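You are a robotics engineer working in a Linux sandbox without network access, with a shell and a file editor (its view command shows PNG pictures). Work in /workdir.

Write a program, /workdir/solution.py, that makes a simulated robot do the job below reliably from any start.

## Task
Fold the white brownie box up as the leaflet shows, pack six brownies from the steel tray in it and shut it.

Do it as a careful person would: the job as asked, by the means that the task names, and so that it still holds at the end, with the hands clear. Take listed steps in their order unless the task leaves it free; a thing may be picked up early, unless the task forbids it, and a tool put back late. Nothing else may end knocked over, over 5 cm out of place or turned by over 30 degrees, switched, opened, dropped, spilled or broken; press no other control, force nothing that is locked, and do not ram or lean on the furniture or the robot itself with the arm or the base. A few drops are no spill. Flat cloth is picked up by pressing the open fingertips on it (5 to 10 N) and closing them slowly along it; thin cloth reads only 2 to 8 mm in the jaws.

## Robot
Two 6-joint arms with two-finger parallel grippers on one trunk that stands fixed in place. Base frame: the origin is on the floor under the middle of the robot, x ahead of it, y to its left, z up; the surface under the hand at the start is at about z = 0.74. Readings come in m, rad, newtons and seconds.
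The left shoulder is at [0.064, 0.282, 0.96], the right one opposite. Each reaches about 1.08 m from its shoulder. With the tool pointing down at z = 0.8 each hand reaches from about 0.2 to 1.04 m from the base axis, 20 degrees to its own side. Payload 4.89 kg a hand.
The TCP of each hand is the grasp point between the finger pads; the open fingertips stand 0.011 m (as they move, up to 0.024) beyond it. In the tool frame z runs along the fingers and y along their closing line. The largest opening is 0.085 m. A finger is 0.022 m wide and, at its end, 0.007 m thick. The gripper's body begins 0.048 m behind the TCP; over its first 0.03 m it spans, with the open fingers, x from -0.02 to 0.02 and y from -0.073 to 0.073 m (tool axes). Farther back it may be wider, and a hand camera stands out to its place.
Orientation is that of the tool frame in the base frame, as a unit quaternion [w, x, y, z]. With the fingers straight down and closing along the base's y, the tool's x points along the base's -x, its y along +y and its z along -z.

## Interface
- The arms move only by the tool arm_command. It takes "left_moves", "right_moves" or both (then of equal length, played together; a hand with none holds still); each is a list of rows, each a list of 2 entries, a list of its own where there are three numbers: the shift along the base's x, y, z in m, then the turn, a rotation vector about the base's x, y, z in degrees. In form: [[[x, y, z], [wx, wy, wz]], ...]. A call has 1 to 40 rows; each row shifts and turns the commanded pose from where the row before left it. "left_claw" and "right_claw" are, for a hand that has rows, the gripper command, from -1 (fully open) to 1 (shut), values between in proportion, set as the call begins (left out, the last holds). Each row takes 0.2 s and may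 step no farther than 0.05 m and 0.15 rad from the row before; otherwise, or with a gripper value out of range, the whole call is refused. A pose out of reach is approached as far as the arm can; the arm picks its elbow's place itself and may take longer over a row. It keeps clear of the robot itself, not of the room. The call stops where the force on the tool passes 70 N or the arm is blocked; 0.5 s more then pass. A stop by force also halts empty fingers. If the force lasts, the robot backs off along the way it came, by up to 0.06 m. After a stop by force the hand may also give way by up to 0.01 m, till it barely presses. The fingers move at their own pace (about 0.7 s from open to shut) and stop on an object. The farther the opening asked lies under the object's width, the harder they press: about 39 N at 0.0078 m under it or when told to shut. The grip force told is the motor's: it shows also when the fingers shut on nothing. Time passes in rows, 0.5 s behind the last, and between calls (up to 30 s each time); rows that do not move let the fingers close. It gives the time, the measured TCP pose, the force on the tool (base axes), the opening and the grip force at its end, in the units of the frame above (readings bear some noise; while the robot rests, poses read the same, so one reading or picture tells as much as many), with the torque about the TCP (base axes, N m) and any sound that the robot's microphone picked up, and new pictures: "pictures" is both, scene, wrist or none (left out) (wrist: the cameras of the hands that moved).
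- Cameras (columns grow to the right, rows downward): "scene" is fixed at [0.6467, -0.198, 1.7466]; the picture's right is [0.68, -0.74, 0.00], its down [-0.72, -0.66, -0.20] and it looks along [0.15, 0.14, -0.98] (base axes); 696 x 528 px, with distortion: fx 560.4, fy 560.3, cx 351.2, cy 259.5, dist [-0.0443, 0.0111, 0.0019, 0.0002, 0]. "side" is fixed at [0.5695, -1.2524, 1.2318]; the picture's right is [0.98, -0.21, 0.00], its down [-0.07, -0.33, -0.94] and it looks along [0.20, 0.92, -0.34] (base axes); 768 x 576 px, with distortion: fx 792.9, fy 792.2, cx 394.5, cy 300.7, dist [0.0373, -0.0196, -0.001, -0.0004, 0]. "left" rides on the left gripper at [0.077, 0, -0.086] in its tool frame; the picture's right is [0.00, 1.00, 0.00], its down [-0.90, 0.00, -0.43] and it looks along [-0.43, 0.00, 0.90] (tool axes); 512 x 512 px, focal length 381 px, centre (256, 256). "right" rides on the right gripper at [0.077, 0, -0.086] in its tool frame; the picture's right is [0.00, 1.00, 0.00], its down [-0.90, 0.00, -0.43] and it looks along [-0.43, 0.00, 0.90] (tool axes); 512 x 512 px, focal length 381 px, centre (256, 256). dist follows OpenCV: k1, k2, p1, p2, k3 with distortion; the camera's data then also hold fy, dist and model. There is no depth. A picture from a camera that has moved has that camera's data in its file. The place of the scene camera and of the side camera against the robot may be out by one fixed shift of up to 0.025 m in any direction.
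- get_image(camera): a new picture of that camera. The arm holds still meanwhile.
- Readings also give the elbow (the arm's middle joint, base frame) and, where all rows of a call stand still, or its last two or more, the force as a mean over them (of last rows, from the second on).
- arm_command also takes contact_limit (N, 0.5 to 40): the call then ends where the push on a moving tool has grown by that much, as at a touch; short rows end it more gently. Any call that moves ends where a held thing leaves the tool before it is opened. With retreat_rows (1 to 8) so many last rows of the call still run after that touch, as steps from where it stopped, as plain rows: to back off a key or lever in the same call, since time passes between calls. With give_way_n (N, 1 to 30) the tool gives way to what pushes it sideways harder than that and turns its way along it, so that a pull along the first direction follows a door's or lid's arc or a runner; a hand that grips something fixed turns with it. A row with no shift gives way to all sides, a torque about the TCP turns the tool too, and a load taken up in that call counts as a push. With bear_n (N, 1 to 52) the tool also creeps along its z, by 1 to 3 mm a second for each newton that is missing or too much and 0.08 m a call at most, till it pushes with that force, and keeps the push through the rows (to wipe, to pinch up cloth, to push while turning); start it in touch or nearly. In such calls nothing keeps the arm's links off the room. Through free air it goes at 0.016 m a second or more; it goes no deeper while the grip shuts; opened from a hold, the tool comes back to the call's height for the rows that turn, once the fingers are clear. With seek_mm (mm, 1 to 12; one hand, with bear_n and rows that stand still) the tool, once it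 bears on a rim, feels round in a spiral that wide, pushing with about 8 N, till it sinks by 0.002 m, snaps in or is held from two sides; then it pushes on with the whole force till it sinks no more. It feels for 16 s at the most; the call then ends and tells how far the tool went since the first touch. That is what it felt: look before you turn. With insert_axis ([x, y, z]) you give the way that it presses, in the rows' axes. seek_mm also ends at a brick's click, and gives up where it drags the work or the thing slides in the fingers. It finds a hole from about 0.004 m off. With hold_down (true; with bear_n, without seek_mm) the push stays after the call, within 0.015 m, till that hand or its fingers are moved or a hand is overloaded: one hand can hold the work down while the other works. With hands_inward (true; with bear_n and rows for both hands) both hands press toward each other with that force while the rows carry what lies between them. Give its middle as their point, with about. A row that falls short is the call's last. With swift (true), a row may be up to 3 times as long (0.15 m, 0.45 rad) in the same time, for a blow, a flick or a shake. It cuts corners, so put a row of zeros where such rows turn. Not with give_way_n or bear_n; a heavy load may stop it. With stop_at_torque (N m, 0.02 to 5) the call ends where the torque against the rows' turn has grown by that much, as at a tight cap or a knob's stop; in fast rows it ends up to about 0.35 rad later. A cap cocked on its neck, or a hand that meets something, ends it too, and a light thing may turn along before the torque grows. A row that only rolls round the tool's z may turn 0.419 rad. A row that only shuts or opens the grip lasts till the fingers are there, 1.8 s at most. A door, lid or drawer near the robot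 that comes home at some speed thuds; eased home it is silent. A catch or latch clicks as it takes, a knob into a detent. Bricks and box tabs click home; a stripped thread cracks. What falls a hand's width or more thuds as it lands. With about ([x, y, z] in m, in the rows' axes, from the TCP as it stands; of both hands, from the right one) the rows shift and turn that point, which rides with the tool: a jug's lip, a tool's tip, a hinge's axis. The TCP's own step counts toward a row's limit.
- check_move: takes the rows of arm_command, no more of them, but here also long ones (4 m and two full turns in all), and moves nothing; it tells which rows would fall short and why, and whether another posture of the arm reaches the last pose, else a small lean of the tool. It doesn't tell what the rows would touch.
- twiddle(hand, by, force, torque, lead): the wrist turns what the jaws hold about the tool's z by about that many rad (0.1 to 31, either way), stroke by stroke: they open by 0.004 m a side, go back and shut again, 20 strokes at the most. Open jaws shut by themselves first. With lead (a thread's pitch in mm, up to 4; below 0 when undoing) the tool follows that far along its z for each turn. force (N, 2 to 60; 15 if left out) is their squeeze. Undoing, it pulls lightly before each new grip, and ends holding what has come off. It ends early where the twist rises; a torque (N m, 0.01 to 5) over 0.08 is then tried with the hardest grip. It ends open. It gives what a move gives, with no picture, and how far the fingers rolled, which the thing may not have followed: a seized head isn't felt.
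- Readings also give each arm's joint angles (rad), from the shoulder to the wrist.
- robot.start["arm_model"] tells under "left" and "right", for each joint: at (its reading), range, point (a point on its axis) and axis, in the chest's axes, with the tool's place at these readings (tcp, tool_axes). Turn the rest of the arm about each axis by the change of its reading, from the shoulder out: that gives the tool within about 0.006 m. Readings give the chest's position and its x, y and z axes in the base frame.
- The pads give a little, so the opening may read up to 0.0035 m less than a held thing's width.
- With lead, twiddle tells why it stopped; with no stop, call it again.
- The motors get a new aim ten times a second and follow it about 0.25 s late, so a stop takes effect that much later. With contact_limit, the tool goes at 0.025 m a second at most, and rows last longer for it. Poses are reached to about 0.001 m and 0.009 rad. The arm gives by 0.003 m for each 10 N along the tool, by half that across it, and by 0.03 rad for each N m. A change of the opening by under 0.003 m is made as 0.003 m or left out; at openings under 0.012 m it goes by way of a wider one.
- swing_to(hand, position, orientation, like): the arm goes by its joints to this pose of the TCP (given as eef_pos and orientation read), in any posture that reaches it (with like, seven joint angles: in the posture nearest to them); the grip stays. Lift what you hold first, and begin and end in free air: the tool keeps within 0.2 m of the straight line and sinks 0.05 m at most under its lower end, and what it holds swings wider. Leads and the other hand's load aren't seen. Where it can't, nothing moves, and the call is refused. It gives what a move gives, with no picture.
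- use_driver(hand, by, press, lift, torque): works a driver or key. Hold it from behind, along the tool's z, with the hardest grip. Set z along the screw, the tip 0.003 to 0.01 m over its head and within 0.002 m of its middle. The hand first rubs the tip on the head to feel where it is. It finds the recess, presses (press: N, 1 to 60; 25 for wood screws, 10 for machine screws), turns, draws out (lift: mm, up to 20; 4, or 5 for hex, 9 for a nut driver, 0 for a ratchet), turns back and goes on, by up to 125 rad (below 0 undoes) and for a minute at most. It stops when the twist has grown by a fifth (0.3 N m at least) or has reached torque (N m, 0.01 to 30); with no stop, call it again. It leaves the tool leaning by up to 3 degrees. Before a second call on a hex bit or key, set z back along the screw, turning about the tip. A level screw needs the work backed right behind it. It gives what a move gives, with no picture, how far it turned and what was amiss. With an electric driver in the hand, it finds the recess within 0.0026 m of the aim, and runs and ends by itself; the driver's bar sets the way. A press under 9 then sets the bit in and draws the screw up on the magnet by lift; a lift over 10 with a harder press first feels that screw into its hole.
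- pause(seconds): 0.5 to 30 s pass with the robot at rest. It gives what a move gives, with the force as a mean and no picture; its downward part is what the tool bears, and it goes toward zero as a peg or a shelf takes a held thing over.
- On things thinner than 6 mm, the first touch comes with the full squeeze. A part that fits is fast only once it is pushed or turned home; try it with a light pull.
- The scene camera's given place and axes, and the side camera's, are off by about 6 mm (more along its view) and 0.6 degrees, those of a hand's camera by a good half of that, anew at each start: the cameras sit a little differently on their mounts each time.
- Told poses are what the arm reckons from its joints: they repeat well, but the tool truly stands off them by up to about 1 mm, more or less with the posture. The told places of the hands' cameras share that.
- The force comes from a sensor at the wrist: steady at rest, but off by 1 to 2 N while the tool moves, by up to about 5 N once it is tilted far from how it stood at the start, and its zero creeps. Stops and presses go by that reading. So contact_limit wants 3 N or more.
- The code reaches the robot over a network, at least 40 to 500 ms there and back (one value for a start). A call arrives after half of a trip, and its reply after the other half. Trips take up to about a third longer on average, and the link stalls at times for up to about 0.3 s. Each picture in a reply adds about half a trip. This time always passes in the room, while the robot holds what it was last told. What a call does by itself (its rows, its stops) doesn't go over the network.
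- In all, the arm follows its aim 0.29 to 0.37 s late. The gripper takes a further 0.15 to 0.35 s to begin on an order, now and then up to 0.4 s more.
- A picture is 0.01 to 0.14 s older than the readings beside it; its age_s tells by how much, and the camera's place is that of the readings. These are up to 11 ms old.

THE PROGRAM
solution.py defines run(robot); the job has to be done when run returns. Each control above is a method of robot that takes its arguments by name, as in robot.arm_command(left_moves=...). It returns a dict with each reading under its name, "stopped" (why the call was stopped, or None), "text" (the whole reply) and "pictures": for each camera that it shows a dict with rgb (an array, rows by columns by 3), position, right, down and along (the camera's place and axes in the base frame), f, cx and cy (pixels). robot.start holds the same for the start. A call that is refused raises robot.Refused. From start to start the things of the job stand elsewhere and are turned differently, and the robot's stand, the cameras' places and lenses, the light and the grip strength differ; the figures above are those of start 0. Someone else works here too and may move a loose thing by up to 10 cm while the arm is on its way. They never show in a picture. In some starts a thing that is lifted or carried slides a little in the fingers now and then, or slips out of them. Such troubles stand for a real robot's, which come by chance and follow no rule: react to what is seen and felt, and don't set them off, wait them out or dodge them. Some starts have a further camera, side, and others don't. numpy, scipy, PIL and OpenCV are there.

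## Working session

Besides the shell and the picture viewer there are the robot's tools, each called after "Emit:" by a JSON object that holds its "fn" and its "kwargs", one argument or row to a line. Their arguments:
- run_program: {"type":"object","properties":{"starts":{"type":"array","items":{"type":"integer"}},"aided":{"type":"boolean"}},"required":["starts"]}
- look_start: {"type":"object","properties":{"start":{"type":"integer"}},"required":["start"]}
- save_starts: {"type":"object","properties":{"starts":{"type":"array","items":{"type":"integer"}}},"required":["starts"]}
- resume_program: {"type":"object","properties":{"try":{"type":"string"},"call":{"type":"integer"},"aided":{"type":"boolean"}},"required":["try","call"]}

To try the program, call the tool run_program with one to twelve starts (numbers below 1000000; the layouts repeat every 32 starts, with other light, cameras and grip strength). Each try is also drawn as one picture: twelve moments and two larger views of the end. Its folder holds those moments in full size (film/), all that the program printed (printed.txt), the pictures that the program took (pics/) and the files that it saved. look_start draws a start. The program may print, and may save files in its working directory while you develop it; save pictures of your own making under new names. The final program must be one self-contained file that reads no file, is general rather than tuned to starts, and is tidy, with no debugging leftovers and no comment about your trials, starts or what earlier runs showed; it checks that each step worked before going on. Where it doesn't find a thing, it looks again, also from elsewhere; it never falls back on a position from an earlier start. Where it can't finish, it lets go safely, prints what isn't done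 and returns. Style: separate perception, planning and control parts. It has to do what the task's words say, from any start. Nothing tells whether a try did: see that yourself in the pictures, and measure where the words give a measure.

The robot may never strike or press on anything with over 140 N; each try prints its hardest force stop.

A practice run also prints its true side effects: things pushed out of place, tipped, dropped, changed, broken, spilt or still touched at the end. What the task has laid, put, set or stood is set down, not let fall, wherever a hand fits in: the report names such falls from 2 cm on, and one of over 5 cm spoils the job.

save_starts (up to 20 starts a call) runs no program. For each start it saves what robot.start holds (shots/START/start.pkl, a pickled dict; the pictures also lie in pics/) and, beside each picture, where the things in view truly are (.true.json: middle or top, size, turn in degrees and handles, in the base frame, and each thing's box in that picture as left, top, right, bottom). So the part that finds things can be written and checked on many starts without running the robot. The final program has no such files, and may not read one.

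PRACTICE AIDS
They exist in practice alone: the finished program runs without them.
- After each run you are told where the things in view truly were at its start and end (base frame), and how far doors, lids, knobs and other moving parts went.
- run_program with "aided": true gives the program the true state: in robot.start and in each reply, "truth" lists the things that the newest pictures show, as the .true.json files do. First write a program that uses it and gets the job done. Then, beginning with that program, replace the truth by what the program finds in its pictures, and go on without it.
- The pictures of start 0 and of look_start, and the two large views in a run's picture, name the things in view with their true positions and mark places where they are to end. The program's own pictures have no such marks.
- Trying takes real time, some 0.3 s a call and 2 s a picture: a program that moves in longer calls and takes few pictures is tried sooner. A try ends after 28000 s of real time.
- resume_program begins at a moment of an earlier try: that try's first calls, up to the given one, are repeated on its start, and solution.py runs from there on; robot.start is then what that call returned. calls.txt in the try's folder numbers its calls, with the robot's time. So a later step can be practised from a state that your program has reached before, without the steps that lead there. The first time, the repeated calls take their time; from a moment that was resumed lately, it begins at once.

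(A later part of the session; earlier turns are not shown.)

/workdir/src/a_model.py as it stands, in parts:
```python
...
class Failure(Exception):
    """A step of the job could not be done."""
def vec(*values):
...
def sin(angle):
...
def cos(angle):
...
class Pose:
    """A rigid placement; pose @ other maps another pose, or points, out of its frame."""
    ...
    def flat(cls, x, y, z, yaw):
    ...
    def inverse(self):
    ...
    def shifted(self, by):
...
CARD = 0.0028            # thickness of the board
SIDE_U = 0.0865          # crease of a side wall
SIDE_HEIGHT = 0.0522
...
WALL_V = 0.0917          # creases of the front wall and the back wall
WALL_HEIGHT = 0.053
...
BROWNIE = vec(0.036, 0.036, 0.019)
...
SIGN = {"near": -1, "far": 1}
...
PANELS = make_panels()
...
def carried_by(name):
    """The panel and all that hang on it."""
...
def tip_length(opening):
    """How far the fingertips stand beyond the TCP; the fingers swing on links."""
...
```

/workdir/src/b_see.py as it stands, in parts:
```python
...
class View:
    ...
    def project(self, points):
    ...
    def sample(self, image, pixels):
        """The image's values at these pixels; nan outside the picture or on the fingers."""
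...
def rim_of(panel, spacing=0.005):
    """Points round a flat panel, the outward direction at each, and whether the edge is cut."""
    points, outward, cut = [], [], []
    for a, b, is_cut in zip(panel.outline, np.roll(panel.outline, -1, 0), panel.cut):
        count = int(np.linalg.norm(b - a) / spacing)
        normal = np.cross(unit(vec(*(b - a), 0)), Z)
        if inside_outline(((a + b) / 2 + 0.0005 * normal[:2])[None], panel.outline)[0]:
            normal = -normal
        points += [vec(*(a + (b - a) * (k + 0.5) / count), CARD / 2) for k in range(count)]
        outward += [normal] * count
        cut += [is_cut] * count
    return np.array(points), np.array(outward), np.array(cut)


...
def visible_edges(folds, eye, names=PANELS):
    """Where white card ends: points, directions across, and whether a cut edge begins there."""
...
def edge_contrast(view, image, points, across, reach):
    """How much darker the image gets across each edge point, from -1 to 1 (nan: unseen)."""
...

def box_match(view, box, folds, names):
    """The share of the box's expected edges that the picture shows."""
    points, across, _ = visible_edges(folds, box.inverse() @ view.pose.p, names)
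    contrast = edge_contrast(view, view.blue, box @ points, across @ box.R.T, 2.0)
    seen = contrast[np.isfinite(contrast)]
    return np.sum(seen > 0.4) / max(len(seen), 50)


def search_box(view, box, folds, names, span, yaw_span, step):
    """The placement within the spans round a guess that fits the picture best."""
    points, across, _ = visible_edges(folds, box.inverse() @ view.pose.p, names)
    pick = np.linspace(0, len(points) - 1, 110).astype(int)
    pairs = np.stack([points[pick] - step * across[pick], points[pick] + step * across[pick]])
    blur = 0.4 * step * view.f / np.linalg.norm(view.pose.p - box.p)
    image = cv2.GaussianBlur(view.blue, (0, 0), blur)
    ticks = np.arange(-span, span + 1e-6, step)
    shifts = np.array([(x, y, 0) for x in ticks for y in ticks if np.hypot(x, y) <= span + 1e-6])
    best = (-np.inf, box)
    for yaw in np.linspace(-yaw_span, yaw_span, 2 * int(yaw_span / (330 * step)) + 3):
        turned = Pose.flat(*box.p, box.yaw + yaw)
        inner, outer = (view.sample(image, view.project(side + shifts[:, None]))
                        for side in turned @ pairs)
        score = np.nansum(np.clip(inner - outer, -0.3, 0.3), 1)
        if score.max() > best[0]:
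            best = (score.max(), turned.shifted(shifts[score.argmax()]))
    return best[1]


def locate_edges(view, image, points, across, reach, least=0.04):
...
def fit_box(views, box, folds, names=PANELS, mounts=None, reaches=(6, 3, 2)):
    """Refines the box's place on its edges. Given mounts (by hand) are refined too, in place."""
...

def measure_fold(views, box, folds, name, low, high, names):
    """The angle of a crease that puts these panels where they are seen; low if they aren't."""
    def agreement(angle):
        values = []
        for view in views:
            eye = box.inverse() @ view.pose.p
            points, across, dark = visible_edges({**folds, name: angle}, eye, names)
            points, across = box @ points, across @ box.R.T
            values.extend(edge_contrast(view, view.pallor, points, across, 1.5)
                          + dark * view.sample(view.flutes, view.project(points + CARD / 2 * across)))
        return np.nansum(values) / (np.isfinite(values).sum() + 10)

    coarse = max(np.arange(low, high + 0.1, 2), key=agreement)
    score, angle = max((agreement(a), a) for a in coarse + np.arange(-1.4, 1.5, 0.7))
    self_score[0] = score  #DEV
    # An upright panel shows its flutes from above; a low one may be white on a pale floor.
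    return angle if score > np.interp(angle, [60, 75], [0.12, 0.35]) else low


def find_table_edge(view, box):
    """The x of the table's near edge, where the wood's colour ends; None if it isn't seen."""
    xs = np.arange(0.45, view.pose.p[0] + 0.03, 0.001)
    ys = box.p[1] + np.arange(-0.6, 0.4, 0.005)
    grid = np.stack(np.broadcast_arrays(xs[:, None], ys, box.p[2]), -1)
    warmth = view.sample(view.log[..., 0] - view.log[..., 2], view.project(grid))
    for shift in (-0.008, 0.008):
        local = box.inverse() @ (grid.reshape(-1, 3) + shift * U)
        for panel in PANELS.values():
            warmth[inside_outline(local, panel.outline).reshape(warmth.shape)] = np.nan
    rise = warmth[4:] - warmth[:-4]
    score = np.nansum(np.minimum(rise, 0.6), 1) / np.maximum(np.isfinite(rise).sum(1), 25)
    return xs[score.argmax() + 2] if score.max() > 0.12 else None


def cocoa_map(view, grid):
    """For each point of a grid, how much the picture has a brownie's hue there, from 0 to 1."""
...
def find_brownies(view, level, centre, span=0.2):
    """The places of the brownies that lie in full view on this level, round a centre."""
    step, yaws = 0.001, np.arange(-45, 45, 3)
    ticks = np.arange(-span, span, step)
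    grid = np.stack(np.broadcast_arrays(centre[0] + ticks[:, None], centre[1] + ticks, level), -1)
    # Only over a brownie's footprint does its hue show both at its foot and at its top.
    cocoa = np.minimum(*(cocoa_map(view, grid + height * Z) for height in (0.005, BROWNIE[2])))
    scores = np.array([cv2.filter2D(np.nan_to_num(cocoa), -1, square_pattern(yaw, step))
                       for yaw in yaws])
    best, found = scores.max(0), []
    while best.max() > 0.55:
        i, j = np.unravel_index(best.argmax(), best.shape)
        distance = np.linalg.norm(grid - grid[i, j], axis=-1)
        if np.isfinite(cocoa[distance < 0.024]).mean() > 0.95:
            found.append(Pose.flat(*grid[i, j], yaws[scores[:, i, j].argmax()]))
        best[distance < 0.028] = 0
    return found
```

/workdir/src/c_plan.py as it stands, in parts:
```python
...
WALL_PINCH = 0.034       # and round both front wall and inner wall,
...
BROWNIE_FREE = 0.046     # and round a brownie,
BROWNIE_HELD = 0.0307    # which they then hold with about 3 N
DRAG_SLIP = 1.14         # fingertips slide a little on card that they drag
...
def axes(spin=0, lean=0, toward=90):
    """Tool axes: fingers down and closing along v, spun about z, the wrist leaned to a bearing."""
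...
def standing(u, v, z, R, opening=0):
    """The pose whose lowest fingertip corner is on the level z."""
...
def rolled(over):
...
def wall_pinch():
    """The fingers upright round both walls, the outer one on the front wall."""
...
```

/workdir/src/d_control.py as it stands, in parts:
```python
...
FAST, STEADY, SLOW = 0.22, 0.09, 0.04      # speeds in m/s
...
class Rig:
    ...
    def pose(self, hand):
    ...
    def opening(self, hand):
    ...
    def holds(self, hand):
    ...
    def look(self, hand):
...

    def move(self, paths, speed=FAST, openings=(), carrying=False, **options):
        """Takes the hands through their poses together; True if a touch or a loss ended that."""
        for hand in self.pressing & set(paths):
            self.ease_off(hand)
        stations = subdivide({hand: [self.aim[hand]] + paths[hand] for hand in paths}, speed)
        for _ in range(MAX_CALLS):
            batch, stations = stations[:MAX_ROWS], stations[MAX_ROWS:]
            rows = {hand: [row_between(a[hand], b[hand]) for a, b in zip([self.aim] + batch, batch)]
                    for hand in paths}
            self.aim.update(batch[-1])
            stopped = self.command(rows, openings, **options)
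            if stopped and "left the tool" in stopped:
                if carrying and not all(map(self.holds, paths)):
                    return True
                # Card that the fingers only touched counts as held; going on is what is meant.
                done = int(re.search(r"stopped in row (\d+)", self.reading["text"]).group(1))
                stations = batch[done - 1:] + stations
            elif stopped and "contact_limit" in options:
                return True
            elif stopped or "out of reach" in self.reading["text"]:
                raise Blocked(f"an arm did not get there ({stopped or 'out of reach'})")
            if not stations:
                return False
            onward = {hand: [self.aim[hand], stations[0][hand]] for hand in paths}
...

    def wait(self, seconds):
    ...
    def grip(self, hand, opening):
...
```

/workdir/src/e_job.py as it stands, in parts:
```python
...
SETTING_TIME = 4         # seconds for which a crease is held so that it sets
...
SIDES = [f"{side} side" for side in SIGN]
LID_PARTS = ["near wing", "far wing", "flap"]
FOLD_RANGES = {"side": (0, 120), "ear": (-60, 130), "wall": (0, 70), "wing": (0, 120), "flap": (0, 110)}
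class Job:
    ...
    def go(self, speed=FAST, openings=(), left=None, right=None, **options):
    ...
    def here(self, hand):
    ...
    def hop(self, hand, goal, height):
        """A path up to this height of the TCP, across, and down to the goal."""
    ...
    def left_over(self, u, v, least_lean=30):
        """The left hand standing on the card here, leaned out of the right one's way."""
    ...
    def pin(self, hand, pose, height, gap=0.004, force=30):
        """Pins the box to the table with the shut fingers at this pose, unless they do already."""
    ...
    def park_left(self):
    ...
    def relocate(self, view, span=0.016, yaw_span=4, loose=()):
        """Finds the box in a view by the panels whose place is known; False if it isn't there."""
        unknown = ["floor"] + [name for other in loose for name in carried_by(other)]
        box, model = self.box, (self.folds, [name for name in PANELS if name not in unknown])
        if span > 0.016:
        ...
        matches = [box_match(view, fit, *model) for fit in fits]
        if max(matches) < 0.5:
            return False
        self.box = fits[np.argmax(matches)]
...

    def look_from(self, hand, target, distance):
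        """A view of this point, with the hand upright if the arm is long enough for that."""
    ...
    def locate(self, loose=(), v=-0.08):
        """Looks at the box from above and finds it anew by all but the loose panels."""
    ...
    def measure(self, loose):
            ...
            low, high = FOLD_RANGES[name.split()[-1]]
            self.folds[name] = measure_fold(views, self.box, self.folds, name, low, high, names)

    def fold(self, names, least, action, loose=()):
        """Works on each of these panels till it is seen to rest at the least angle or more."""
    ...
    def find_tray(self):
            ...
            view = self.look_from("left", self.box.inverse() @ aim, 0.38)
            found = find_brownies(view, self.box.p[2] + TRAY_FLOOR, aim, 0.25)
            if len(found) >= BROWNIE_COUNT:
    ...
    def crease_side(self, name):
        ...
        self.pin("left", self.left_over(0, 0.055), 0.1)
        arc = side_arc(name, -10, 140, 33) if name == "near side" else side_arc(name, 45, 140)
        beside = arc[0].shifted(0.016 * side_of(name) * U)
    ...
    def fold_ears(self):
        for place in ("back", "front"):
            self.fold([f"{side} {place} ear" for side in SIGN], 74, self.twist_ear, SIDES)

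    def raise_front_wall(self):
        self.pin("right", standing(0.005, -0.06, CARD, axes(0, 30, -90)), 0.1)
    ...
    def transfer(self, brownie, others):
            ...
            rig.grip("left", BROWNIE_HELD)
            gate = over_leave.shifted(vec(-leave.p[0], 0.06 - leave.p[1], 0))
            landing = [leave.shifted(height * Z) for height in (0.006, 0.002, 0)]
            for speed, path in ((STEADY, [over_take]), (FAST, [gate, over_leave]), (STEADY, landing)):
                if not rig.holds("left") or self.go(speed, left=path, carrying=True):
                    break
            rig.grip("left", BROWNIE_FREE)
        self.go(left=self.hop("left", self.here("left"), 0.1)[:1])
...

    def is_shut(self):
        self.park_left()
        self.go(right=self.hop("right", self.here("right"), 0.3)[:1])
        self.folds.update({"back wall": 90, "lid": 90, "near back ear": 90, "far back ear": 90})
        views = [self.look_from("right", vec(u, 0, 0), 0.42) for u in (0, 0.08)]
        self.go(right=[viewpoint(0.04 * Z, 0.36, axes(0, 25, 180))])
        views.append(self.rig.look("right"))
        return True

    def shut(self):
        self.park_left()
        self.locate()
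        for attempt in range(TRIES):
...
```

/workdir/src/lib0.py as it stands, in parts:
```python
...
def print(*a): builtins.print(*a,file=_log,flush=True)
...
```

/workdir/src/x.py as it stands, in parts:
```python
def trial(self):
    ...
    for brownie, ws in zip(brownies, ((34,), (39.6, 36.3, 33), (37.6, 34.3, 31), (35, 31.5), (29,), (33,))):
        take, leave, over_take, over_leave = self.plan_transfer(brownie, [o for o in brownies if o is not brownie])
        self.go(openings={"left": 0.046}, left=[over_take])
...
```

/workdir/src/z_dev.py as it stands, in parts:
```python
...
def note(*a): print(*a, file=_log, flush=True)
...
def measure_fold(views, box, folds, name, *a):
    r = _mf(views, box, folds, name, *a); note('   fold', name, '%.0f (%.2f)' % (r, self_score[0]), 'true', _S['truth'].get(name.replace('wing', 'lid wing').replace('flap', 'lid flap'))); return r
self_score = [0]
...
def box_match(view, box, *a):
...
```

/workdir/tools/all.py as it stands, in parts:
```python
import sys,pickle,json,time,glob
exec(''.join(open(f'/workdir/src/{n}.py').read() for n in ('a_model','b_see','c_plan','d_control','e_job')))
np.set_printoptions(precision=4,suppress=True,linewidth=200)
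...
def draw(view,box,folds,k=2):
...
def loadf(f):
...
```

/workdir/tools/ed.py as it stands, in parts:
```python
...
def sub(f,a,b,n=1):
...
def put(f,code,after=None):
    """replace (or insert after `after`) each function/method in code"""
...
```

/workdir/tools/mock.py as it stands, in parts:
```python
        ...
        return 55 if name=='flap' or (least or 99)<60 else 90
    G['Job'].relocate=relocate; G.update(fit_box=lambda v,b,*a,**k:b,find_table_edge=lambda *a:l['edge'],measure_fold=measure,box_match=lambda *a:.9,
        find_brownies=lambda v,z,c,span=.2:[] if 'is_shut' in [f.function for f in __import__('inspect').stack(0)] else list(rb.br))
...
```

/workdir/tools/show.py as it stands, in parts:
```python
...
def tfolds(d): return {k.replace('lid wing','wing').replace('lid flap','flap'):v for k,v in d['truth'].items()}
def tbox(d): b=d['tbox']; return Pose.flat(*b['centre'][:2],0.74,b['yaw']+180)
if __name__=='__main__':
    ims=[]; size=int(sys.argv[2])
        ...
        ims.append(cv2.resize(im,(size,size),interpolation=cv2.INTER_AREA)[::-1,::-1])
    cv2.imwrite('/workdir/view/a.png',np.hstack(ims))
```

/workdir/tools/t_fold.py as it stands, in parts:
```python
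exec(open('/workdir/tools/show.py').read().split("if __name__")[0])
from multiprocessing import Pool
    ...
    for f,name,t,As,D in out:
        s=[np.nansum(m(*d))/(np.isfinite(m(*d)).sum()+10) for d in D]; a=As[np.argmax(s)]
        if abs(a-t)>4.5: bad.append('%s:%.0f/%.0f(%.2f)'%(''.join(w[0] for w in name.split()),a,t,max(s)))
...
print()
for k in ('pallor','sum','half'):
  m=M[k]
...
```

```bash
cd /workdir && grep -v "^#\|match" runs/048*/log.txt | cut -c1-300
```

```text
== trial after call 217 real 0
(34,) 34.8/0.7 33.2/1.9 39.6/1.6! 34.0/1.0 34.4/0.5 34.4/0.4! 32.8/2.5 34.4/0.1! 34.8/1.3
(39.6, 36.3, 33) 36.8/0.0>33.6/1.1 36.4/0.0>33.2/1.9 36.0/0.0>33.2/1.2 36.4/0.0>33.2/1.4 36.0/0.1>40.8/0.1 36.4/0.0>32.0/0.1 36.4/0.1>33.6/1.2 36.8/0.0>33.2/0.8 36.0/0.1>33.6/0.3
(37.6, 34.3, 31) 35.2/0.2>32.0/2.3 35.2/1.0>31.2/2.9 34.8/1.6>31.2/0.5! 34.4/0.0>32.8/0.0 34.8/0.1>31.6/0.3 34.4/0.1>30.0/1.8 34.8/0.1>31.2/1.1 34.0/0.1>31.6/0.8 34.4/0.0>30.0/1.7
(35, 31.5) 35.2/0.8>32.8/0.4! 35.6/0.0>32.0/0.9 35.2/0.0>31.6/1.6 35.6/0.0>32.0/1.1 34.8/0.1>31.2/2.2 35.2/0.0>32.0/1.5 34.8/0.1>29.2/0.0 34.8/0.1>33.2/0.5 35.6/0.0>32.0/1.0
(29,) 30.8/3.8 30.8/4.7 30.4/4.9 31.2/3.6 30.8/4.2 30.8/4.8 30.4/5.5 31.2/3.9 30.8/4.7
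air 33.6/0.1 33.6/0.2 33.6/0.1 33.6/0.0 33.6/0.1 33.6/0.0 33.6/0.2 33.6/0.0
(33,) 32.8/2.0 33.6/1.5 33.2/1.7 33.6/1.5 33.2/1.9 33.6/1.6 33.2/1.7 33.6/1.7 33.2/1.7
== end after call 240
real 317 {'nlw': 91, 'nbe': 98, 'lid': -2, 'bw': 2, 'ns': 90, 'lf': 54, 'flw': 91, 'fbe': 87, 'nfe': 90, 'fs': 90, 'fw': 90, 'wt': 95, 'iw': 84, 'ffe': 90}
```

```bash
cd /workdir && grep -n -B12 "fold near side 0" runs/047_start8/log.txt | cut -c1-150 | tail -9; cat > /tmp/t1.py <<'E'
exec(open('/workdir/tools/show.py').read().split("if __name__")[0])
import re
t=open('runs/047_start8/log.txt').read(); t=t[:t.index('fold near side 0')]
n=int(re.findall(r'^#(\d+)',t,re.M)[-1]); fs=[f for f in sorted(glob.glob('runs/047_start8/v*.pkl')) if int(f[-7:-4])<=n+1][-2:]; print(fs)
v=loadf(fs[0]); box=loadf(fs[1]).box
a=draw(v,box,tfolds(v.d))[100:620,300:1024]; b=cv2.resize(np.uint8(np.clip(v.flutes,0,1)*255),None,fx=2,fy=2)[100:620,300:1024]
cv2.imwrite('view/a.png',cv2.resize(np.hstack([a,cv2.cvtColor(b,cv2.COLOR_GRAY2BGR)]),None,fx=.8,fy=.8,interpolation=cv2.INTER_AREA))
for a in np.arange(82,93,1.):
    P,A,D=visible_edges({**v.d['folds'],'near side':a},box.inverse()@v.pose.p,['near side']); P=box@P; A=A@box.R.T
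    print(a,len(P),D.sum(),np.nanmean(edge_contrast(v,v.pallor,P,A,1.5)).round(2),np.nanmean(v.sample(v.flutes,v.project(P+CARD/2*A))).round(2),end='; ')
E
python3 /tmp/t1.py
```

```text
122-#109 246s twist_ear R(43 86 51.4) F(0 -0 -0) w4.9 ffe=94
123-#110 247s twist_ear R(43 87 51.5) F(-0 0 -0) w20.1 ffe=88
124-#111 248s twist_ear R(43 86 96.1) F(1 0 0) w20.1
125-#112 249s locate R(43 86 96.2) F(1 0 0) w20.1
126-#113 251s look_from R(-27 -80 300.8) F(1 -1 1) w85.1
127-   match 0.96 [ 0.6331 -0.2971] -0.2 err [-0.9 -1.1]
128-   match 0.96 [ 0.6331 -0.2971] -0.2 err [-0.9 -1.1]
129-#115 253s look_from R(94 -80 261.0) F(-0 -0 0) w85.1
130:   fold near side 0 (0.32) true 87.5
['runs/047_start8/v114.pkl', 'runs/047_start8/v116.pkl']
82.0 39 35 0.01 0.0; 83.0 37 35 0.01 0.01; 84.0 35 35 -0.23 0.05; 85.0 35 35 -0.58 0.24; 86.0 35 35 -0.41 0.69; 87.0 90 35 -0.12 0.47; 88.0 89 35 -0.17 0.53; 89.0 88 35 -0.17 0.52; 90.0 91 39 -0.04 0.41; 91.0 119 70 0.03 0.3; 92.0 117 70 -0.0 0.21; 
```

View /workdir/view/a.png

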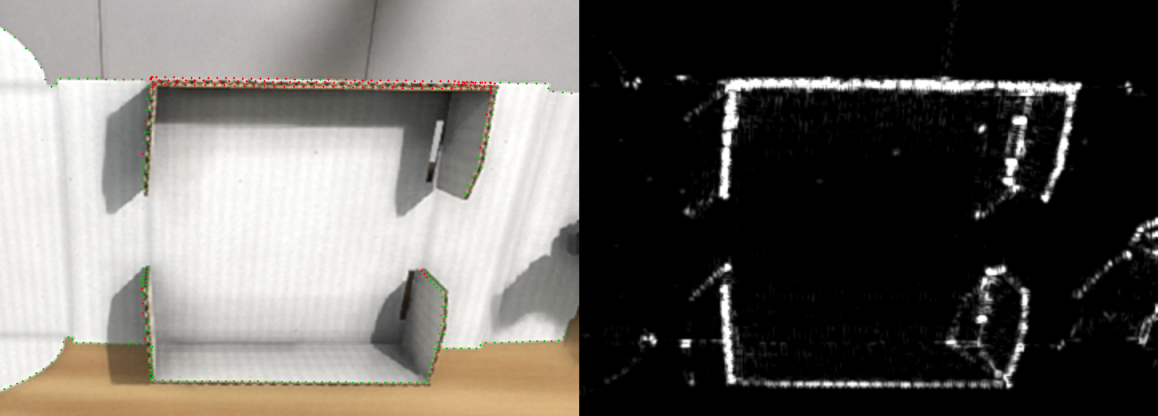

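```bash
cd /workdir && cat > /tmp/t1.py <<'E'
exec(open('/workdir/tools/show.py').read().split("if __name__")[0])
rows=[]
for s in (8,30):
    fs=sorted(glob.glob('runs/047_start%d/v*.pkl'%s))[-3:]; r=[]
    for f in fs:
        v=loadf(f); x,y=v.project(v.box@vec(0,0,0.04)).astype(int); y=max(y,150)
        r.append(v.rgb[y-150:y+150,x-170:x+170,::-1])
    rows.append(np.hstack(r))
cv2.imwrite('view/a.png',np.vstack(rows))
E
python3 /tmp/t1.py
```

```text
(no output)
```

View /workdir/view/a.png

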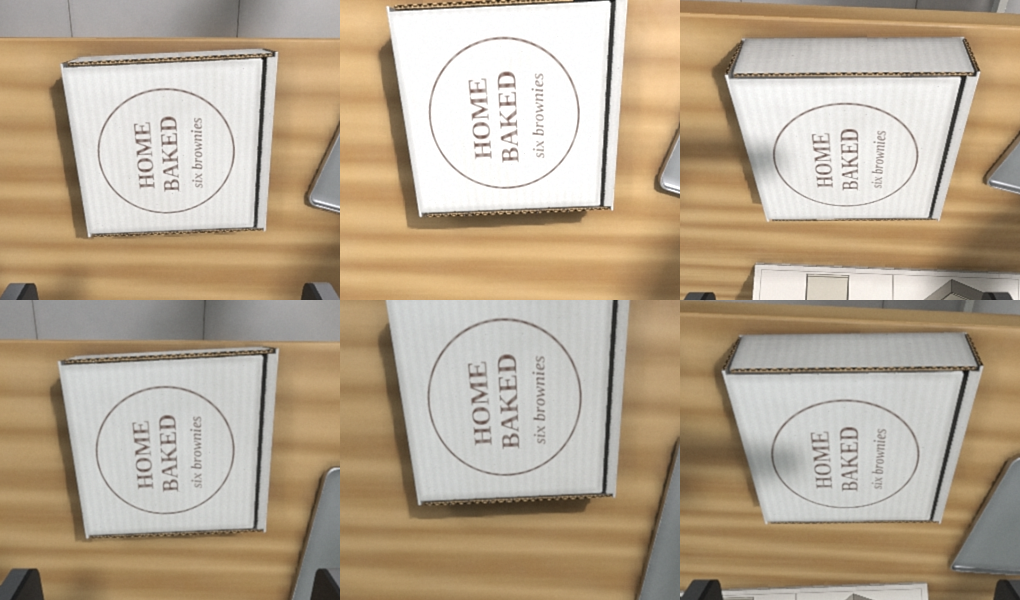

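```bash
cd /workdir && cat > /tmp/e.py <<'E'
exec(open('/workdir/tools/ed.py').read())
put('b_see','''
def measure_fold(views, box, folds, name, low, high, names):
    """The angle of a crease that puts these panels where they are seen; None if they aren't."""
    def agreement(angle):
        total = weight = 0
        for view in views:
            eye = box.inverse() @ view.pose.p
            points, across, dark = visible_edges({**folds, name: angle}, eye, names)
            points, across = box @ points, across @ box.R.T
            contrast = edge_contrast(view, view.pallor, points, across, 1.5)
            flutes = view.sample(view.flutes, view.project(points + CARD / 2 * across))
            values = np.where(dark, flutes + np.maximum(contrast, 0), contrast)
            total += np.nansum((1 + dark) * values)
            weight += np.sum((1 + dark) * np.isfinite(values))
        return total / (weight + 12)

    coarse = max(np.arange(low, high + 0.1, 2), key=agreement)
    score, angle = max((agreement(a), a) for a in coarse + np.arange(-1.4, 1.5, 0.7))
    self_score[0] = score  #DEV
    # An upright panel shows its flutes from above; a low one may be white on a pale floor.
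    return angle if score > np.interp(angle, [60, 75], [0.12, 0.35]) else None
''')
put('b_see','''
def grid_of(xs, ys, z):
    return np.stack(np.broadcast_arrays(xs[:, None], ys, z), -1)
''','measure_fold')
sub('b_see','np.stack(np.broadcast_arrays(xs[:, None], ys, box.p[2]), -1)\n    warmth','grid_of(xs, ys, box.p[2])\n    warmth')
sub('b_see','np.stack(np.broadcast_arrays(centre[0] + ticks[:, None], centre[1] + ticks, level), -1)','grid_of(centre[0] + ticks, centre[1] + ticks, level)')
put('b_see','''
def sees_held_brownie(view, tool):
    """Whether a brownie's hue shows between the fingertips of the hand that took the view."""
    ticks = np.arange(-0.06, 0.06, 0.002)
    grid = grid_of(ticks, ticks, tip_length(BROWNIE[0]) - 0.008)
    return np.nanmean(cocoa_map(view, tool @ grid)[abs(grid[..., :2]).max(-1) < 0.009]) > 0.3


def looks_shut(view, box):
    """No brownie shows, and both side walls' rims do: a raised lid or a stray wing hides them."""
    for s in SIGN.values():
        rim = grid_of(s * SIDE_U + np.arange(-2, 3) * 0.001, np.arange(0, 0.075, 0.002), SIDE_HEIGHT)
        if not np.percentile(view.sample(view.flutes, view.project(box @ rim)), 25, 1).max() > 0.15:
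            return False
    return not find_brownies(view, box.p[2] + CARD, box.p, 0.12)
''','find_brownies')
sub('c_plan','BROWNIE_HELD = 0.0307    # which they then hold with about 3 N','BROWNIE_HELD = 0.033     # which they then hold with 1 to 2 N')
put('d_control','''
    def settle(self, hand, opening):
        """Waits for the fingers to come to rest; on a soft thing they may hunt for a while."""
        calm = 0
        for _ in range(10):
            self.wait(0.5)
            calm = calm + 1 if abs(self.opening(hand) - opening - 0.0005) < 0.001 else 0
            if calm == 2:
                return
''','grip')
sub('e_job','''            self.folds[name] = measure_fold(views, self.box, self.folds, name, low, high, names)
''','''            angle = measure_fold(views, self.box, self.folds, name, low, high, names)
            self.folds[name] = self.folds.get(name, low) if angle is None else angle
''')
sub('z_dev',"'%.0f (%.2f)' % (r, self_score[0])","'%.0f (%.2f)' % (-99 if r is None else r, self_score[0])")
put('e_job','''
    def squeeze_walls(self):
        """The left hand, astride both walls, squeezes the inner one up to the front wall."""
        self.rig.grip("left", 0.003)
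        self.rig.wait(1)
        self.rig.grip("left", WALL_PINCH)
        self.go(STEADY, left=self.hop("left", self.here("left"), 0.1)[:1])
        self.go(left=[self.left_over(0, 0.2).shifted(0.08 * Z)])

    def lock_front_wall(self):
        """Presses the tabs of the inner wall into the floor's slots till they click."""
        self.go(STEADY, right=[self.here("right").shifted(0.02 * Z)])
        self.folds.update(rolled(180))
        self.folds.update({name: 90 for name in (*SIDES, "near front ear", "far front ear")})
        clicks = self.rig.clicks
        for attempt, u in enumerate((0, 0.045, -0.02)):
            if attempt:
                self.locate(v=-0.2)
                pinch = wall_pinch().shifted(0.011 * V)
                self.go(left=self.hop("left", pinch.shifted(0.06 * Z), 0.1))
                self.go(SLOW, left=[pinch], contact_limit=8)
            self.squeeze_walls()
            self.locate()
            top = standing(u, WALL_V - 0.005, WALL_HEIGHT + CARD, axes())
            self.pin("right", top, 0.1, force=30 + 6 * attempt)
            self.go(STEADY, right=[self.here("right").shifted(0.03 * Z)])
            if self.rig.clicks >= clicks + 2:
                return
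        if self.rig.clicks == clicks:
            raise Failure("the tabs of the inner wall do not click home")
''','raise_front_wall')
put('e_job','''
    def has_brownie(self):
        rig = self.rig
        return rig.holds("left") or sees_held_brownie(rig.look("left"), rig.pose("left"))

    def carry(self, over_take, over_leave, leave):
        """Takes the gripped brownie over the front wall and sets it down, unless it is lost."""
        gate = over_leave.shifted(vec(-leave.p[0], 0.06 - leave.p[1], 0))
        self.go(STEADY, left=[over_take])
        if self.has_brownie():
            self.go(left=[gate, over_leave])
        if self.has_brownie():
            self.go(STEADY, left=[leave.shifted(height * Z) for height in (0.006, 0.002, 0)])
''','plan_transfer')
sub('e_job','''            gate = over_leave.shifted(vec(-leave.p[0], 0.06 - leave.p[1], 0))
            landing = [leave.shifted(height * Z) for height in (0.006, 0.002, 0)]
            for speed, path in ((STEADY, [over_take]), (FAST, [gate, over_leave]), (STEADY, landing)):
                if not rig.holds("left") or self.go(speed, left=path, carrying=True):
                    break
''','''            rig.settle("left", BROWNIE_HELD)
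            self.carry(over_take, over_leave, leave)
''')
sub('e_job','''        if self.has_brownie():
            self.go(left=[gate, over_leave])
        if self.has_brownie():
''','''        if not self.has_brownie():
            return
        self.go(left=[gate, over_leave])
        if self.has_brownie():
''')
sub('d_control','''                if carrying and not all(map(self.holds, paths)):
                    return True
                # Card that the fingers only touched counts as held; going on is what is meant.
''','''                # Card that springs off the fingers and cake that gives both count as lost.
''')
sub('d_control','openings=(), carrying=False, **options','openings=(), **options')
sub('d_control','True if a touch or a loss ended that','True if a touch ended that')
put('e_job','''
    def is_shut(self):
        self.park_left()
        self.go(right=self.hop("right", self.here("right"), 0.3)[:1])
        self.folds.update({name: 90 for name in (*carried_by("back wall"), "near back ear", "far back ear")})
        self.rig.wait(SETTING_TIME)
        for u in (0.03, 0):
            view = self.look_from("right", u * U, 0.42)
            if self.relocate(view) and looks_shut(view, self.box):
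                return True
        return False
''')
sub('e_job','''        return rig.holds("left") or sees''','''        note("   held", sees_held_brownie(rig.look("left"), rig.pose("left")))  #DEV
        return rig.holds("left") or sees''')
E
python3 /tmp/e.py; cat > /tmp/t1.py <<'E'
exec(open('/workdir/tools/show.py').read().split("if __name__")[0])
for s in (1,8,21,30,5):
    fs=sorted(glob.glob('runs/047_start%d/v*.pkl'%s))
    for f in fs[-4:-1]:
        v=loadf(f); j=Job.__new__(Job); j.box=v.box; j.folds={**v.d['folds'],**{n:90 for n in carried_by('back wall')}}
        ok=j.relocate(v); o=[]
        for sg in (-1,1):
            rim = grid_of(sg * SIDE_U + np.arange(-2, 3) * 0.001, np.arange(0, 0.075, 0.002), SIDE_HEIGHT)
            o.append(np.percentile(v.sample(v.flutes, v.project(j.box @ rim)), 25, 1).max().round(2))
        print(s,ok,'%.2f'%box_match(v,j.box,j.folds,[n for n in PANELS if n!='floor']),np.round(1000*(j.box.p-tbox(v.d).p),1)[:2],*o,looks_shut(v,j.box))
vs=[loadf('runs/047_start8/v%d.pkl'%n) for n in (114,116)]
print(measure_fold(vs,vs[1].box,vs[1].d['folds'],'near side',0,120,['near side']),self_score)
E
python3 /tmp/t1.py; sed -i "s/^M={'pallor.*/M={'sum':lambda D,p,b,f:np.where(D,f+np.maximum(p,0),p)}/; s/for k in ('pallor','sum','half')/for k in M/; s/np.nansum(m(\*d))\/(np.isfinite(m(\*d)).sum()+10)/np.nansum((1+d[0])*m(*d))\/(((1+d[0])*np.isfinite(m(*d))).sum()+12)/" tools/t_fold.py; python3 tools/t_fold.py no | tail -10 | cut -c1-200
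```

```text
1 True 0.61 [0.5 1.4] 1.35 nan False
1 True 0.56 [ 0.8 -4.6] 1.31 0.95 True
1 True 0.59 [ 0.4 -4.7] nan 1.21 False
8 True 0.63 [-0.4  0.7] 1.1 0.49 False
8 True 0.67 [-0.5  1.4] 0.93 0.61 True
8 True 0.57 [-0.9 -4.2] nan 1.12 False
21 True 0.63 [0.2 2.4] 0.99 0.57 False
21 True 0.56 [1.1 2.6] 0.68 0.44 True
21 True 0.58 [ 1.4 -3. ] nan 0.84 False
30 True 0.58 [1.4 2.8] 0.99 nan False
30 True 0.53 [0.9 2.1] 0.81 0.57 True
30 True 0.60 [-1.3  1.1] nan 0.75 False
5 True 0.60 [0.7 1.4] 1.4 nan False
5 True 0.54 [ 0.2 -2.1] 1.39 1.02 True
5 True 0.58 [ 0.2 -3.4] nan 1.32 False
88.0 [np.float64(0.6032308927353691)]
sum near side 27 [0.84 1.07 1.2 ] 29 [0.06 0.1  0.16] 
sum far side 47 [0.77 0.83 1.21] 15 [0.61 0.66 0.71] 18/47(0.55) 20/46(0.52) 20/46(0.58) 24/42(0.54) 27/42(0.56) 32/42(0.51) 28/42(0.62) 20/48(0.60) 20/48(0.52) 21/48(0.57) 16/48(0.57) 20/48(0.59)
sum near wing 16 [1.14 1.17 1.18] 9 [0.14 0.17 0.7 ] 40/25(0.69) 40/25(0.65)
sum far wing 17 [1.07 1.08 1.12] 12 [0.47 0.48 0.56] 50/0(0.59) 9/1(0.41)
sum flap 0 [] 29 [0.25 0.41 0.62] 
sum back wall 0 [] 31 [0.22 0.28 0.37] 
sum near back ear 18 [1.13 1.24 1.31] 34 [0.09 0.1  0.11] 
sum far back ear 32 [0.98 1.05 1.28] 42 [0.44 0.47 0.69] 
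sum near front ear 7 [0.9  0.97 1.17] 11 [0.08 0.09 0.09] 124/-42(0.23) 118/-37(0.29) 117/-37(0.30) 114/-38(0.20) 114/-38(0.20) 117/-43(0.27) 117/-43(0.26)
sum far front ear 7 [0.72 0.73 0.88] 31 [0.27 0.28 0.53] 54/0(0.33)
```

```bash
cd /workdir && cat > /tmp/t2.py <<'E'
exec(open('/workdir/tools/show.py').read().split("if __name__")[0])
r=[]
for s,k in ((30,-4),(5,-3)):
    v=loadf(sorted(glob.glob('runs/047_start%d/v*.pkl'%s))[k]); folds={**v.d['folds']}
    if k==-3: folds.update({n:90 for n in carried_by('back wall')})
    box=fit_box([v],v.box,folds); print(box_match(v,box,folds,[n for n in PANELS if n!='floor']))
    x,y=2*v.project(v.box@vec(0,0,0.04)).astype(int)
    r.append(draw(v,box,folds)[y-260:y+240,x-280:x+280])
cv2.imwrite('view/a.png',np.hstack(r))
E
python3 /tmp/t2.py; grep -h "match" runs/047*/log.txt | awk '{print $2}' | paste - - | awk '{m=($1>$2)?$1:$2; printf "%.1f\n", m}' | sort | uniq -c | tr '\n' ' '
```

```text
0.7012448132780082
0.5264423076923077
      1 0.1       1 0.3      11 0.5      14 0.6      23 0.7      63 0.8      34 0.9      18 1.0 
```

View /workdir/view/a.png

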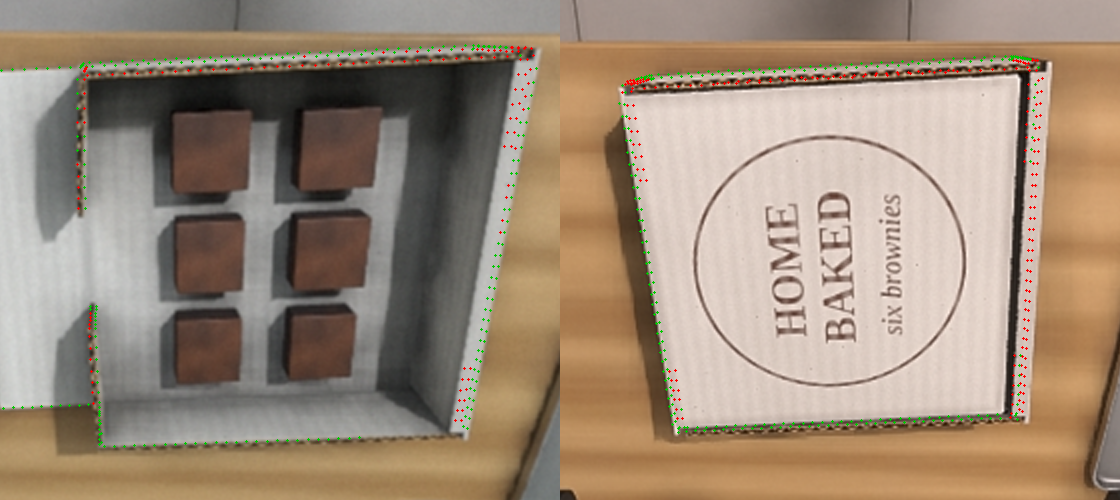

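```bash
cd /workdir && cat > tools/t_match.py <<'E'
exec(open('/workdir/tools/show.py').read().split("if __name__")[0])
from multiprocessing import Pool
import collections
def one(f):
    v=loadf(f); t=tfolds(v.d)
    if not v.d['tbox'] or v.pose.p[2]<1.05: return
    tb=tbox(v.d); e=tb.inverse()@v.pose.p
    if e[0]>0 or e[1]>.2: return
    st='shut' if t.get('lid',0)>60 else 'wings' if t.get('near wing',0)>40 else 'wall' if t.get('inner wall',0)>40 else 'sides' if t.get('near side',0)>40 else 'flat'
    j=Job.__new__(Job); j.box=tb.shifted(vec(.002,.002,0)); j.folds=t
    if st=='shut': j.folds.update({n:90 for n in carried_by('back wall')})
    if st in('shut','wings','wall'): j.folds.update(rolled(180))
    m=[]; global box_match
    bm=box_match
    def box_match(*a): m.append(bm(*a)); return m[-1]
    j.relocate(v); box_match=bm
    wrong=max(bm(v,fit_box([v],tb.shifted(vec(*d,0)),t),t,list(PANELS)[1:]) for d in ((0,.03),(.025,0)))
    return (st,v.hand),max(m),wrong,*(1000*(j.box.p-tb.p))[:2]
with Pool(2) as p: R=[r for r in p.map(one,sorted(glob.glob('/workdir/runs/%s*/v*.pkl'%sys.argv[1]))) if r]
D=collections.defaultdict(list)
for r in R: D[r[0]].append(r[1:])
for k,a in D.items():
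    a=np.array(a); print(k,len(a),'match',np.percentile(a[:,0],[0,50]).round(2),'wrong',np.percentile(a[:,1],[50,100]).round(2),'err',a[:,2:].mean(0).round(1),a[:,2:].std(0).round(1),abs(a[:,2:]).max(0).round(1))
E
python3 tools/t_match.py 047; cat > /tmp/e.py <<'E'
exec(open('/workdir/tools/ed.py').read())
sub('b_see','''        points += [vec(*(a + (b - a) * (k + 0.5) / count), CARD / 2) for k in range(count)]
''','''        bulge = 0 if is_cut else CARD / 2 * normal
        points += [vec(*(a + (b - a) * (k + 0.5) / count), CARD / 2) + bulge for k in range(count)]
''')
put('b_see','''
def box_match(view, box, folds, names):
    """The share of the box's expected edges that the picture shows."""
    points, across, dark = visible_edges(folds, box.inverse() @ view.pose.p, names)
    points, across = box @ points, across @ box.R.T
    contrast = edge_contrast(view, view.blue, points, across, 2.0)
    strength = np.maximum(contrast, dark * edge_flutes(view, points, across))
    return np.sum(strength > 0.4) / max(np.isfinite(strength).sum(), 50)
''')
put('b_see','''
def edge_flutes(view, points, across):
    """How clearly the flutes of a cut edge show just across each edge point."""
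    return view.sample(view.flutes, view.project(points + CARD / 2 * across))
''','edge_contrast')
sub('b_see','''            flutes = view.sample(view.flutes, view.project(points + CARD / 2 * across))
''','''            flutes = edge_flutes(view, points, across)
''')
sub('e_job','''        box, model = self.box, (self.folds''','''        if "inner wall" in self.folds:
            unknown += FRONT_EARS
        box, model = self.box, (self.folds''')
sub('e_job','''LID_PARTS =''','''BACK_EARS = [f"{side} back ear" for side in SIGN]
FRONT_EARS = [f"{side} front ear" for side in SIGN]
LID_PARTS =''')
sub('e_job','''        for place in ("back", "front"):
            self.fold([f"{side} {place} ear" for side in SIGN], 74, self.twist_ear, SIDES)''','''        for ears in (BACK_EARS, FRONT_EARS):
            self.fold(ears, 74, self.twist_ear, SIDES)''')
sub('e_job','''self.folds.update({name: 90 for name in (*SIDES, "near front ear", "far front ear")})''','''self.folds.update(dict.fromkeys(SIDES + FRONT_EARS, 90))''')
sub('e_job','''self.folds.update({name: 90 for name in (*carried_by("back wall"), "near back ear", "far back ear")})''','''self.folds.update(dict.fromkeys(carried_by("back wall") + BACK_EARS, 90))''')
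sub('e_job','''        for u in (0.03, 0):
            view = self.look_from("right", u * U, 0.42)
            if self.relocate(view) and looks_shut''','''        for u in (0.015, 0):
            view = self.look_from("right", u * U, 0.42)
            if self.relocate(view, loose=LID_PARTS + BACK_EARS) and looks_shut''')
E
python3 /tmp/e.py; sed -i "s/j.relocate(v);/j.relocate(v,loose=LID_PARTS+BACK_EARS if st=='shut' else ());/" tools/t_match.py; echo; python3 tools/t_match.py 047
```

```text
('flat', 'right') 48 match [0.75 0.91] wrong [0.41 0.95] err [-0.3 -1. ] [2.2 2.2] [6.3 6.8]
('sides', 'right') 19 match [0.64 0.77] wrong [0.26 0.39] err [ 0.3 -0.4] [0.9 0.5] [1.8 1.4]
('wall', 'right') 14 match [0.63 0.71] wrong [0.27 0.3 ] err [ 0.3 -0.8] [0.8 0.7] [1.7 2. ]
('wings', 'right') 21 match [0.64 0.72] wrong [0.35 0.41] err [ 0.2 -0.4] [0.6 0.8] [1.5 1.7]
('wings', 'left') 43 match [0.67 0.79] wrong [0.39 0.49] err [-1.1 -0.9] [0.5 0.7] [1.9 2.2]
('shut', 'right') 15 match [0.54 0.6 ] wrong [0.31 0.5 ] err [0.4 1.1] [1.2 1.1] [2.1 2.5]
('flat', 'left') 1 match [0.84 0.84] wrong [0.03 0.03] err [-0.2  0.4] [0. 0.] [0.2 0.4]

('flat', 'right') 48 match [0.72 0.95] wrong [0.41 0.96] err [-0.3 -1.1] [2.2 2.2] [6.  6.9]
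('sides', 'right') 19 match [0.73 0.9 ] wrong [0.33 0.49] err [ 0.3 -0.4] [0.9 0.5] [1.8 1.5]
('wall', 'right') 14 match [0.82 0.87] wrong [0.31 0.36] err [ 0.2 -0.9] [0.9 0.5] [1.9 1.8]
('wings', 'right') 21 match [0.83 0.9 ] wrong [0.45 0.51] err [ 0.2 -0.6] [0.7 0.7] [1.6 1.7]
('wings', 'left') 43 match [0.94 0.97] wrong [0.48 0.5 ] err [-1.1 -1. ] [0.5 0.8] [1.9 2.4]
('shut', 'right') 15 match [0.71 0.8 ] wrong [0.42 0.48] err [ 0.5 -0.6] [1.4 0.6] [2.7 1.7]
('flat', 'left') 1 match [0.91 0.91] wrong [0.03 0.03] err [-0.   0.2] [0. 0.] [0.  0.2]
```

```bash
cd /workdir && sed -i 's/if max(matches) < 0.5:/if max(matches) < 0.57:/' src/e_job.py && grep -h -B4 "match 0.[0-4]" runs/047*/log.txt | grep "match 0.[0-4]\|B(" | cut -c1-110 | head -24; sed -i 's/box_match=lambda \*a:.9,/box_match=lambda *a:.9,looks_shut=lambda *a:True,/' tools/mock.py; python3 tools/build.py dev && python3 tools/mock.py 26 3 8 2>&1 | tail -5
```

```text
#144 316s lift_back_wall R(-96 -299 80.0) F(2 1 -0) w0.0 B(2 1 0 y0 t0) nbe=86 bw=28
#146 318s locate R(-115 -369 94.8) F(2 1 -1) w0.0 B(2 0 0 y0 t0)
   match 0.49 [ 0.6884 -0.093 ] -0.7 err [-0.6 -1. ]
   match 0.27 [ 0.7084 -0.0931] -0.0 err [19.4 -1.1]
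   match 0.07 [ 0.6761 -0.2355] -25.7 err [ -12.9 -143.5]
   match 0.11 [ 0.6826 -0.226 ] -26.3 err [  -6.4 -134. ]
   match 0.28 [ 0.71   -0.0941] 0.1 err [20.  -2.1]
   match 0.26 [ 0.7057 -0.2055] -6.0 err [  15.7 -113.5]
   match 0.31 [ 0.7041 -0.2019] -6.6 err [  14.1 -109.9]
   match 0.25 [ 0.7026 -0.0862] -0.6 err [11.6  6.8]
#291 562s park_left L(-0 340 219.9) F(0 -0 -1) w85.1 B(2 1 0 y0 t0)
   match 0.35 [0.7639 0.0093] 3.6 err [16.9  0.3]
#147 307s look_from R(-27 -202 300.5) F(0 -0 -0) w85.1 B(2 1 0 y1 t0)
   match 0.28 [ 0.6258 -0.2868] 5.5 err [-10.2  -9.8]
   match 0.29 [ 0.6254 -0.2897] 6.8 err [-11.6 -10.7]
   match 0.35 [ 0.6522 -0.2743] 4.0 err [15.2  4.7]
   match 0.27 [ 0.7083 -0.223 ] 1.0 err [20.3 -1. ]
   match 0.27 [ 0.71   -0.2235] 1.3 err [20.  -0.5]
   match 0.29 [ 0.6954 -0.2219] 2.8 err [5.4 1.1]
   match 0.33 [ 0.6501 -0.1722] -3.6 err [15.1 -0.2]
   match 0.29 [ 0.6557 -0.1739] 0.6 err [19.7 -0.9]
   match 0.29 [ 0.6563 -0.1751] 0.8 err [19.3 -1.1]
   match 0.36 [ 0.6506 -0.1695] 5.8 err [12.6  5.5]
#191 454s drag R(80 50 26.8) F(-4 -5 14) w0.0 B(59 106 0 y3 t0) bw=2
  return np.clip((hue - np.nanmedian(hue) - 0.08) / 0.16, 0, 1)
solution.py:521: RuntimeWarning: Mean of empty slice
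  return np.nanmean(cocoa_map(view, tool @ grid)[abs(grid[..., :2]).max(-1) < 0.009]) > 0.3
26 t534 ; 3 t528 ; 8 t534 ; 
```

```bash
cd /workdir && cat > tools/t_search.py <<'E'
exec(open('/workdir/tools/show.py').read().split("if __name__")[0])
from multiprocessing import Pool
import collections
def one(f):
    v=loadf(f); t=tfolds(v.d); rng=np.random.default_rng(int(f[-7:-4]))
    if not v.d['tbox'] or v.pose.p[2]<1.05: return
    tb=tbox(v.d); e=tb.inverse()@v.pose.p
    if e[0]>0 or e[1]>.2 or (v.hand=='left' and rng.random()<.7): return
    st='shut' if t.get('lid',0)>60 else 'wings' if t.get('near wing',0)>40 else 'wall' if t.get('inner wall',0)>40 else 'sides' if t.get('near side',0)>40 else 'flat'
    if st=='flat' and rng.random()<.6: return
    j=Job.__new__(Job); j.folds=t
    if st=='shut': j.folds.update({n:90 for n in carried_by('back wall')})
    if st in('shut','wings','wall'): j.folds.update(rolled(180))
    loose=LID_PARTS+BACK_EARS if st=='shut' else ['back wall'] if e[1]<-.17 and st!='flat' else SIDES if st=='sides' else ()
    o=[]
    for r,a,args in ((.012,2.5,()),(.08,15,(.15,40))):
        d=rng.random()*360; j.box=Pose.flat(*(tb.p+r*vec(cos(d),sin(d),0)),tb.yaw+a*rng.uniform(-1,1)); t0=time.process_time()
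        ok=j.relocate(v,*args,loose=loose); good=np.linalg.norm(j.box.p-tb.p)<(.01 if st=='flat' else .004)
        o+=[ok and good, ok and not good, time.process_time()-t0]
    return (st,v.hand,len(loose)),*o
with Pool(2) as p: R=[r for r in p.map(one,sorted(glob.glob('/workdir/runs/%s*/v*.pkl'%sys.argv[1]))) if r]
D=collections.defaultdict(list)
for r in R: D[r[0]].append(r[1:])
for k,a in D.items():
    a=np.array(a); print(*k,len(a),'near ok/wrong',a[:,:2].sum(0),'far',a[:,3:5].sum(0),'t',a[:,[2,5]].mean(0).round(1))
E
python3 tools/t_search.py 047; cat > /tmp/e.py <<'E'
exec(open('/workdir/tools/ed.py').read())
put('b_see','''
def search_box(view, box, folds, names, span, yaw_span, step):
    """The placement within the spans round a guess that fits the picture best."""
    edges = visible_edges(folds, box.inverse() @ view.pose.p, names)
    points, across, dark = (column[np.linspace(0, len(column) - 1, 110).astype(int)] for column in edges)
    probes = np.stack([points + by * across for by in (-step, CARD / 2, step)])
    blur = 0.4 * step * view.f / np.linalg.norm(view.pose.p - box.p)
    blue, flutes = (cv2.GaussianBlur(image, (0, 0), blur) for image in (view.blue, view.flutes))
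    ticks = np.arange(-span, span + 1e-6, step)
    shifts = np.array([(x, y, 0) for x in ticks for y in ticks if np.hypot(x, y) <= span + 1e-6])
    best = (-np.inf, box)
    for yaw in np.linspace(-yaw_span, yaw_span, 2 * int(yaw_span / (330 * step)) + 3):
        turned = Pose.flat(*box.p, box.yaw + yaw)
        inner, middle, outer = (view.sample(image, view.project(probe + shifts[:, None]))
                                for image, probe in zip((blue, flutes, blue), turned @ probes))
        score = np.nansum(np.clip(np.where(dark, middle, inner - outer), -0.3, 0.3), 1)
        if score.max() > best[0]:
            best = (score.max(), turned.shifted(shifts[score.argmax()]))
    return best[1]
''')
E
python3 /tmp/e.py; echo; python3 tools/t_search.py 047
```

```text
flat right 0 18 near ok/wrong [18.  0.] far [18.  0.] t [0.1 0.3]
sides right 2 19 near ok/wrong [19.  0.] far [19.  0.] t [0.1 0.2]
wall right 0 9 near ok/wrong [9. 0.] far [5. 3.] t [0.1 0.3]
wall right 1 5 near ok/wrong [3. 0.] far [0. 0.] t [0.1 0.2]
wings right 1 10 near ok/wrong [5. 0.] far [0. 0.] t [0.1 0.2]
wings right 0 11 near ok/wrong [11.  0.] far [4. 0.] t [0.1 0.3]
wings left 0 16 near ok/wrong [16.  0.] far [9. 0.] t [0.1 0.2]
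shut right 5 15 near ok/wrong [15.  0.] far [15.  0.] t [0.1 0.2]

flat right 0 18 near ok/wrong [18.  0.] far [18.  0.] t [0.1 0.4]
sides right 2 19 near ok/wrong [19.  0.] far [19.  0.] t [0.1 0.4]
wall right 0 9 near ok/wrong [9. 0.] far [8. 1.] t [0.1 0.4]
wall right 1 5 near ok/wrong [5. 0.] far [0. 0.] t [0.1 0.4]
wings right 1 10 near ok/wrong [10.  0.] far [8. 0.] t [0.1 0.4]
wings right 0 11 near ok/wrong [11.  0.] far [10.  0.] t [0.1 0.4]
wings left 0 16 near ok/wrong [16.  0.] far [13.  0.] t [0.1 0.4]
shut right 5 15 near ok/wrong [15.  0.] far [15.  0.] t [0.1 0.4]
```

```bash
cd /workdir && python3 tools/build.py dev && python3 tools/mock.py 26 2>&1 | tail -2
```

```text
26 t534 ; 
```

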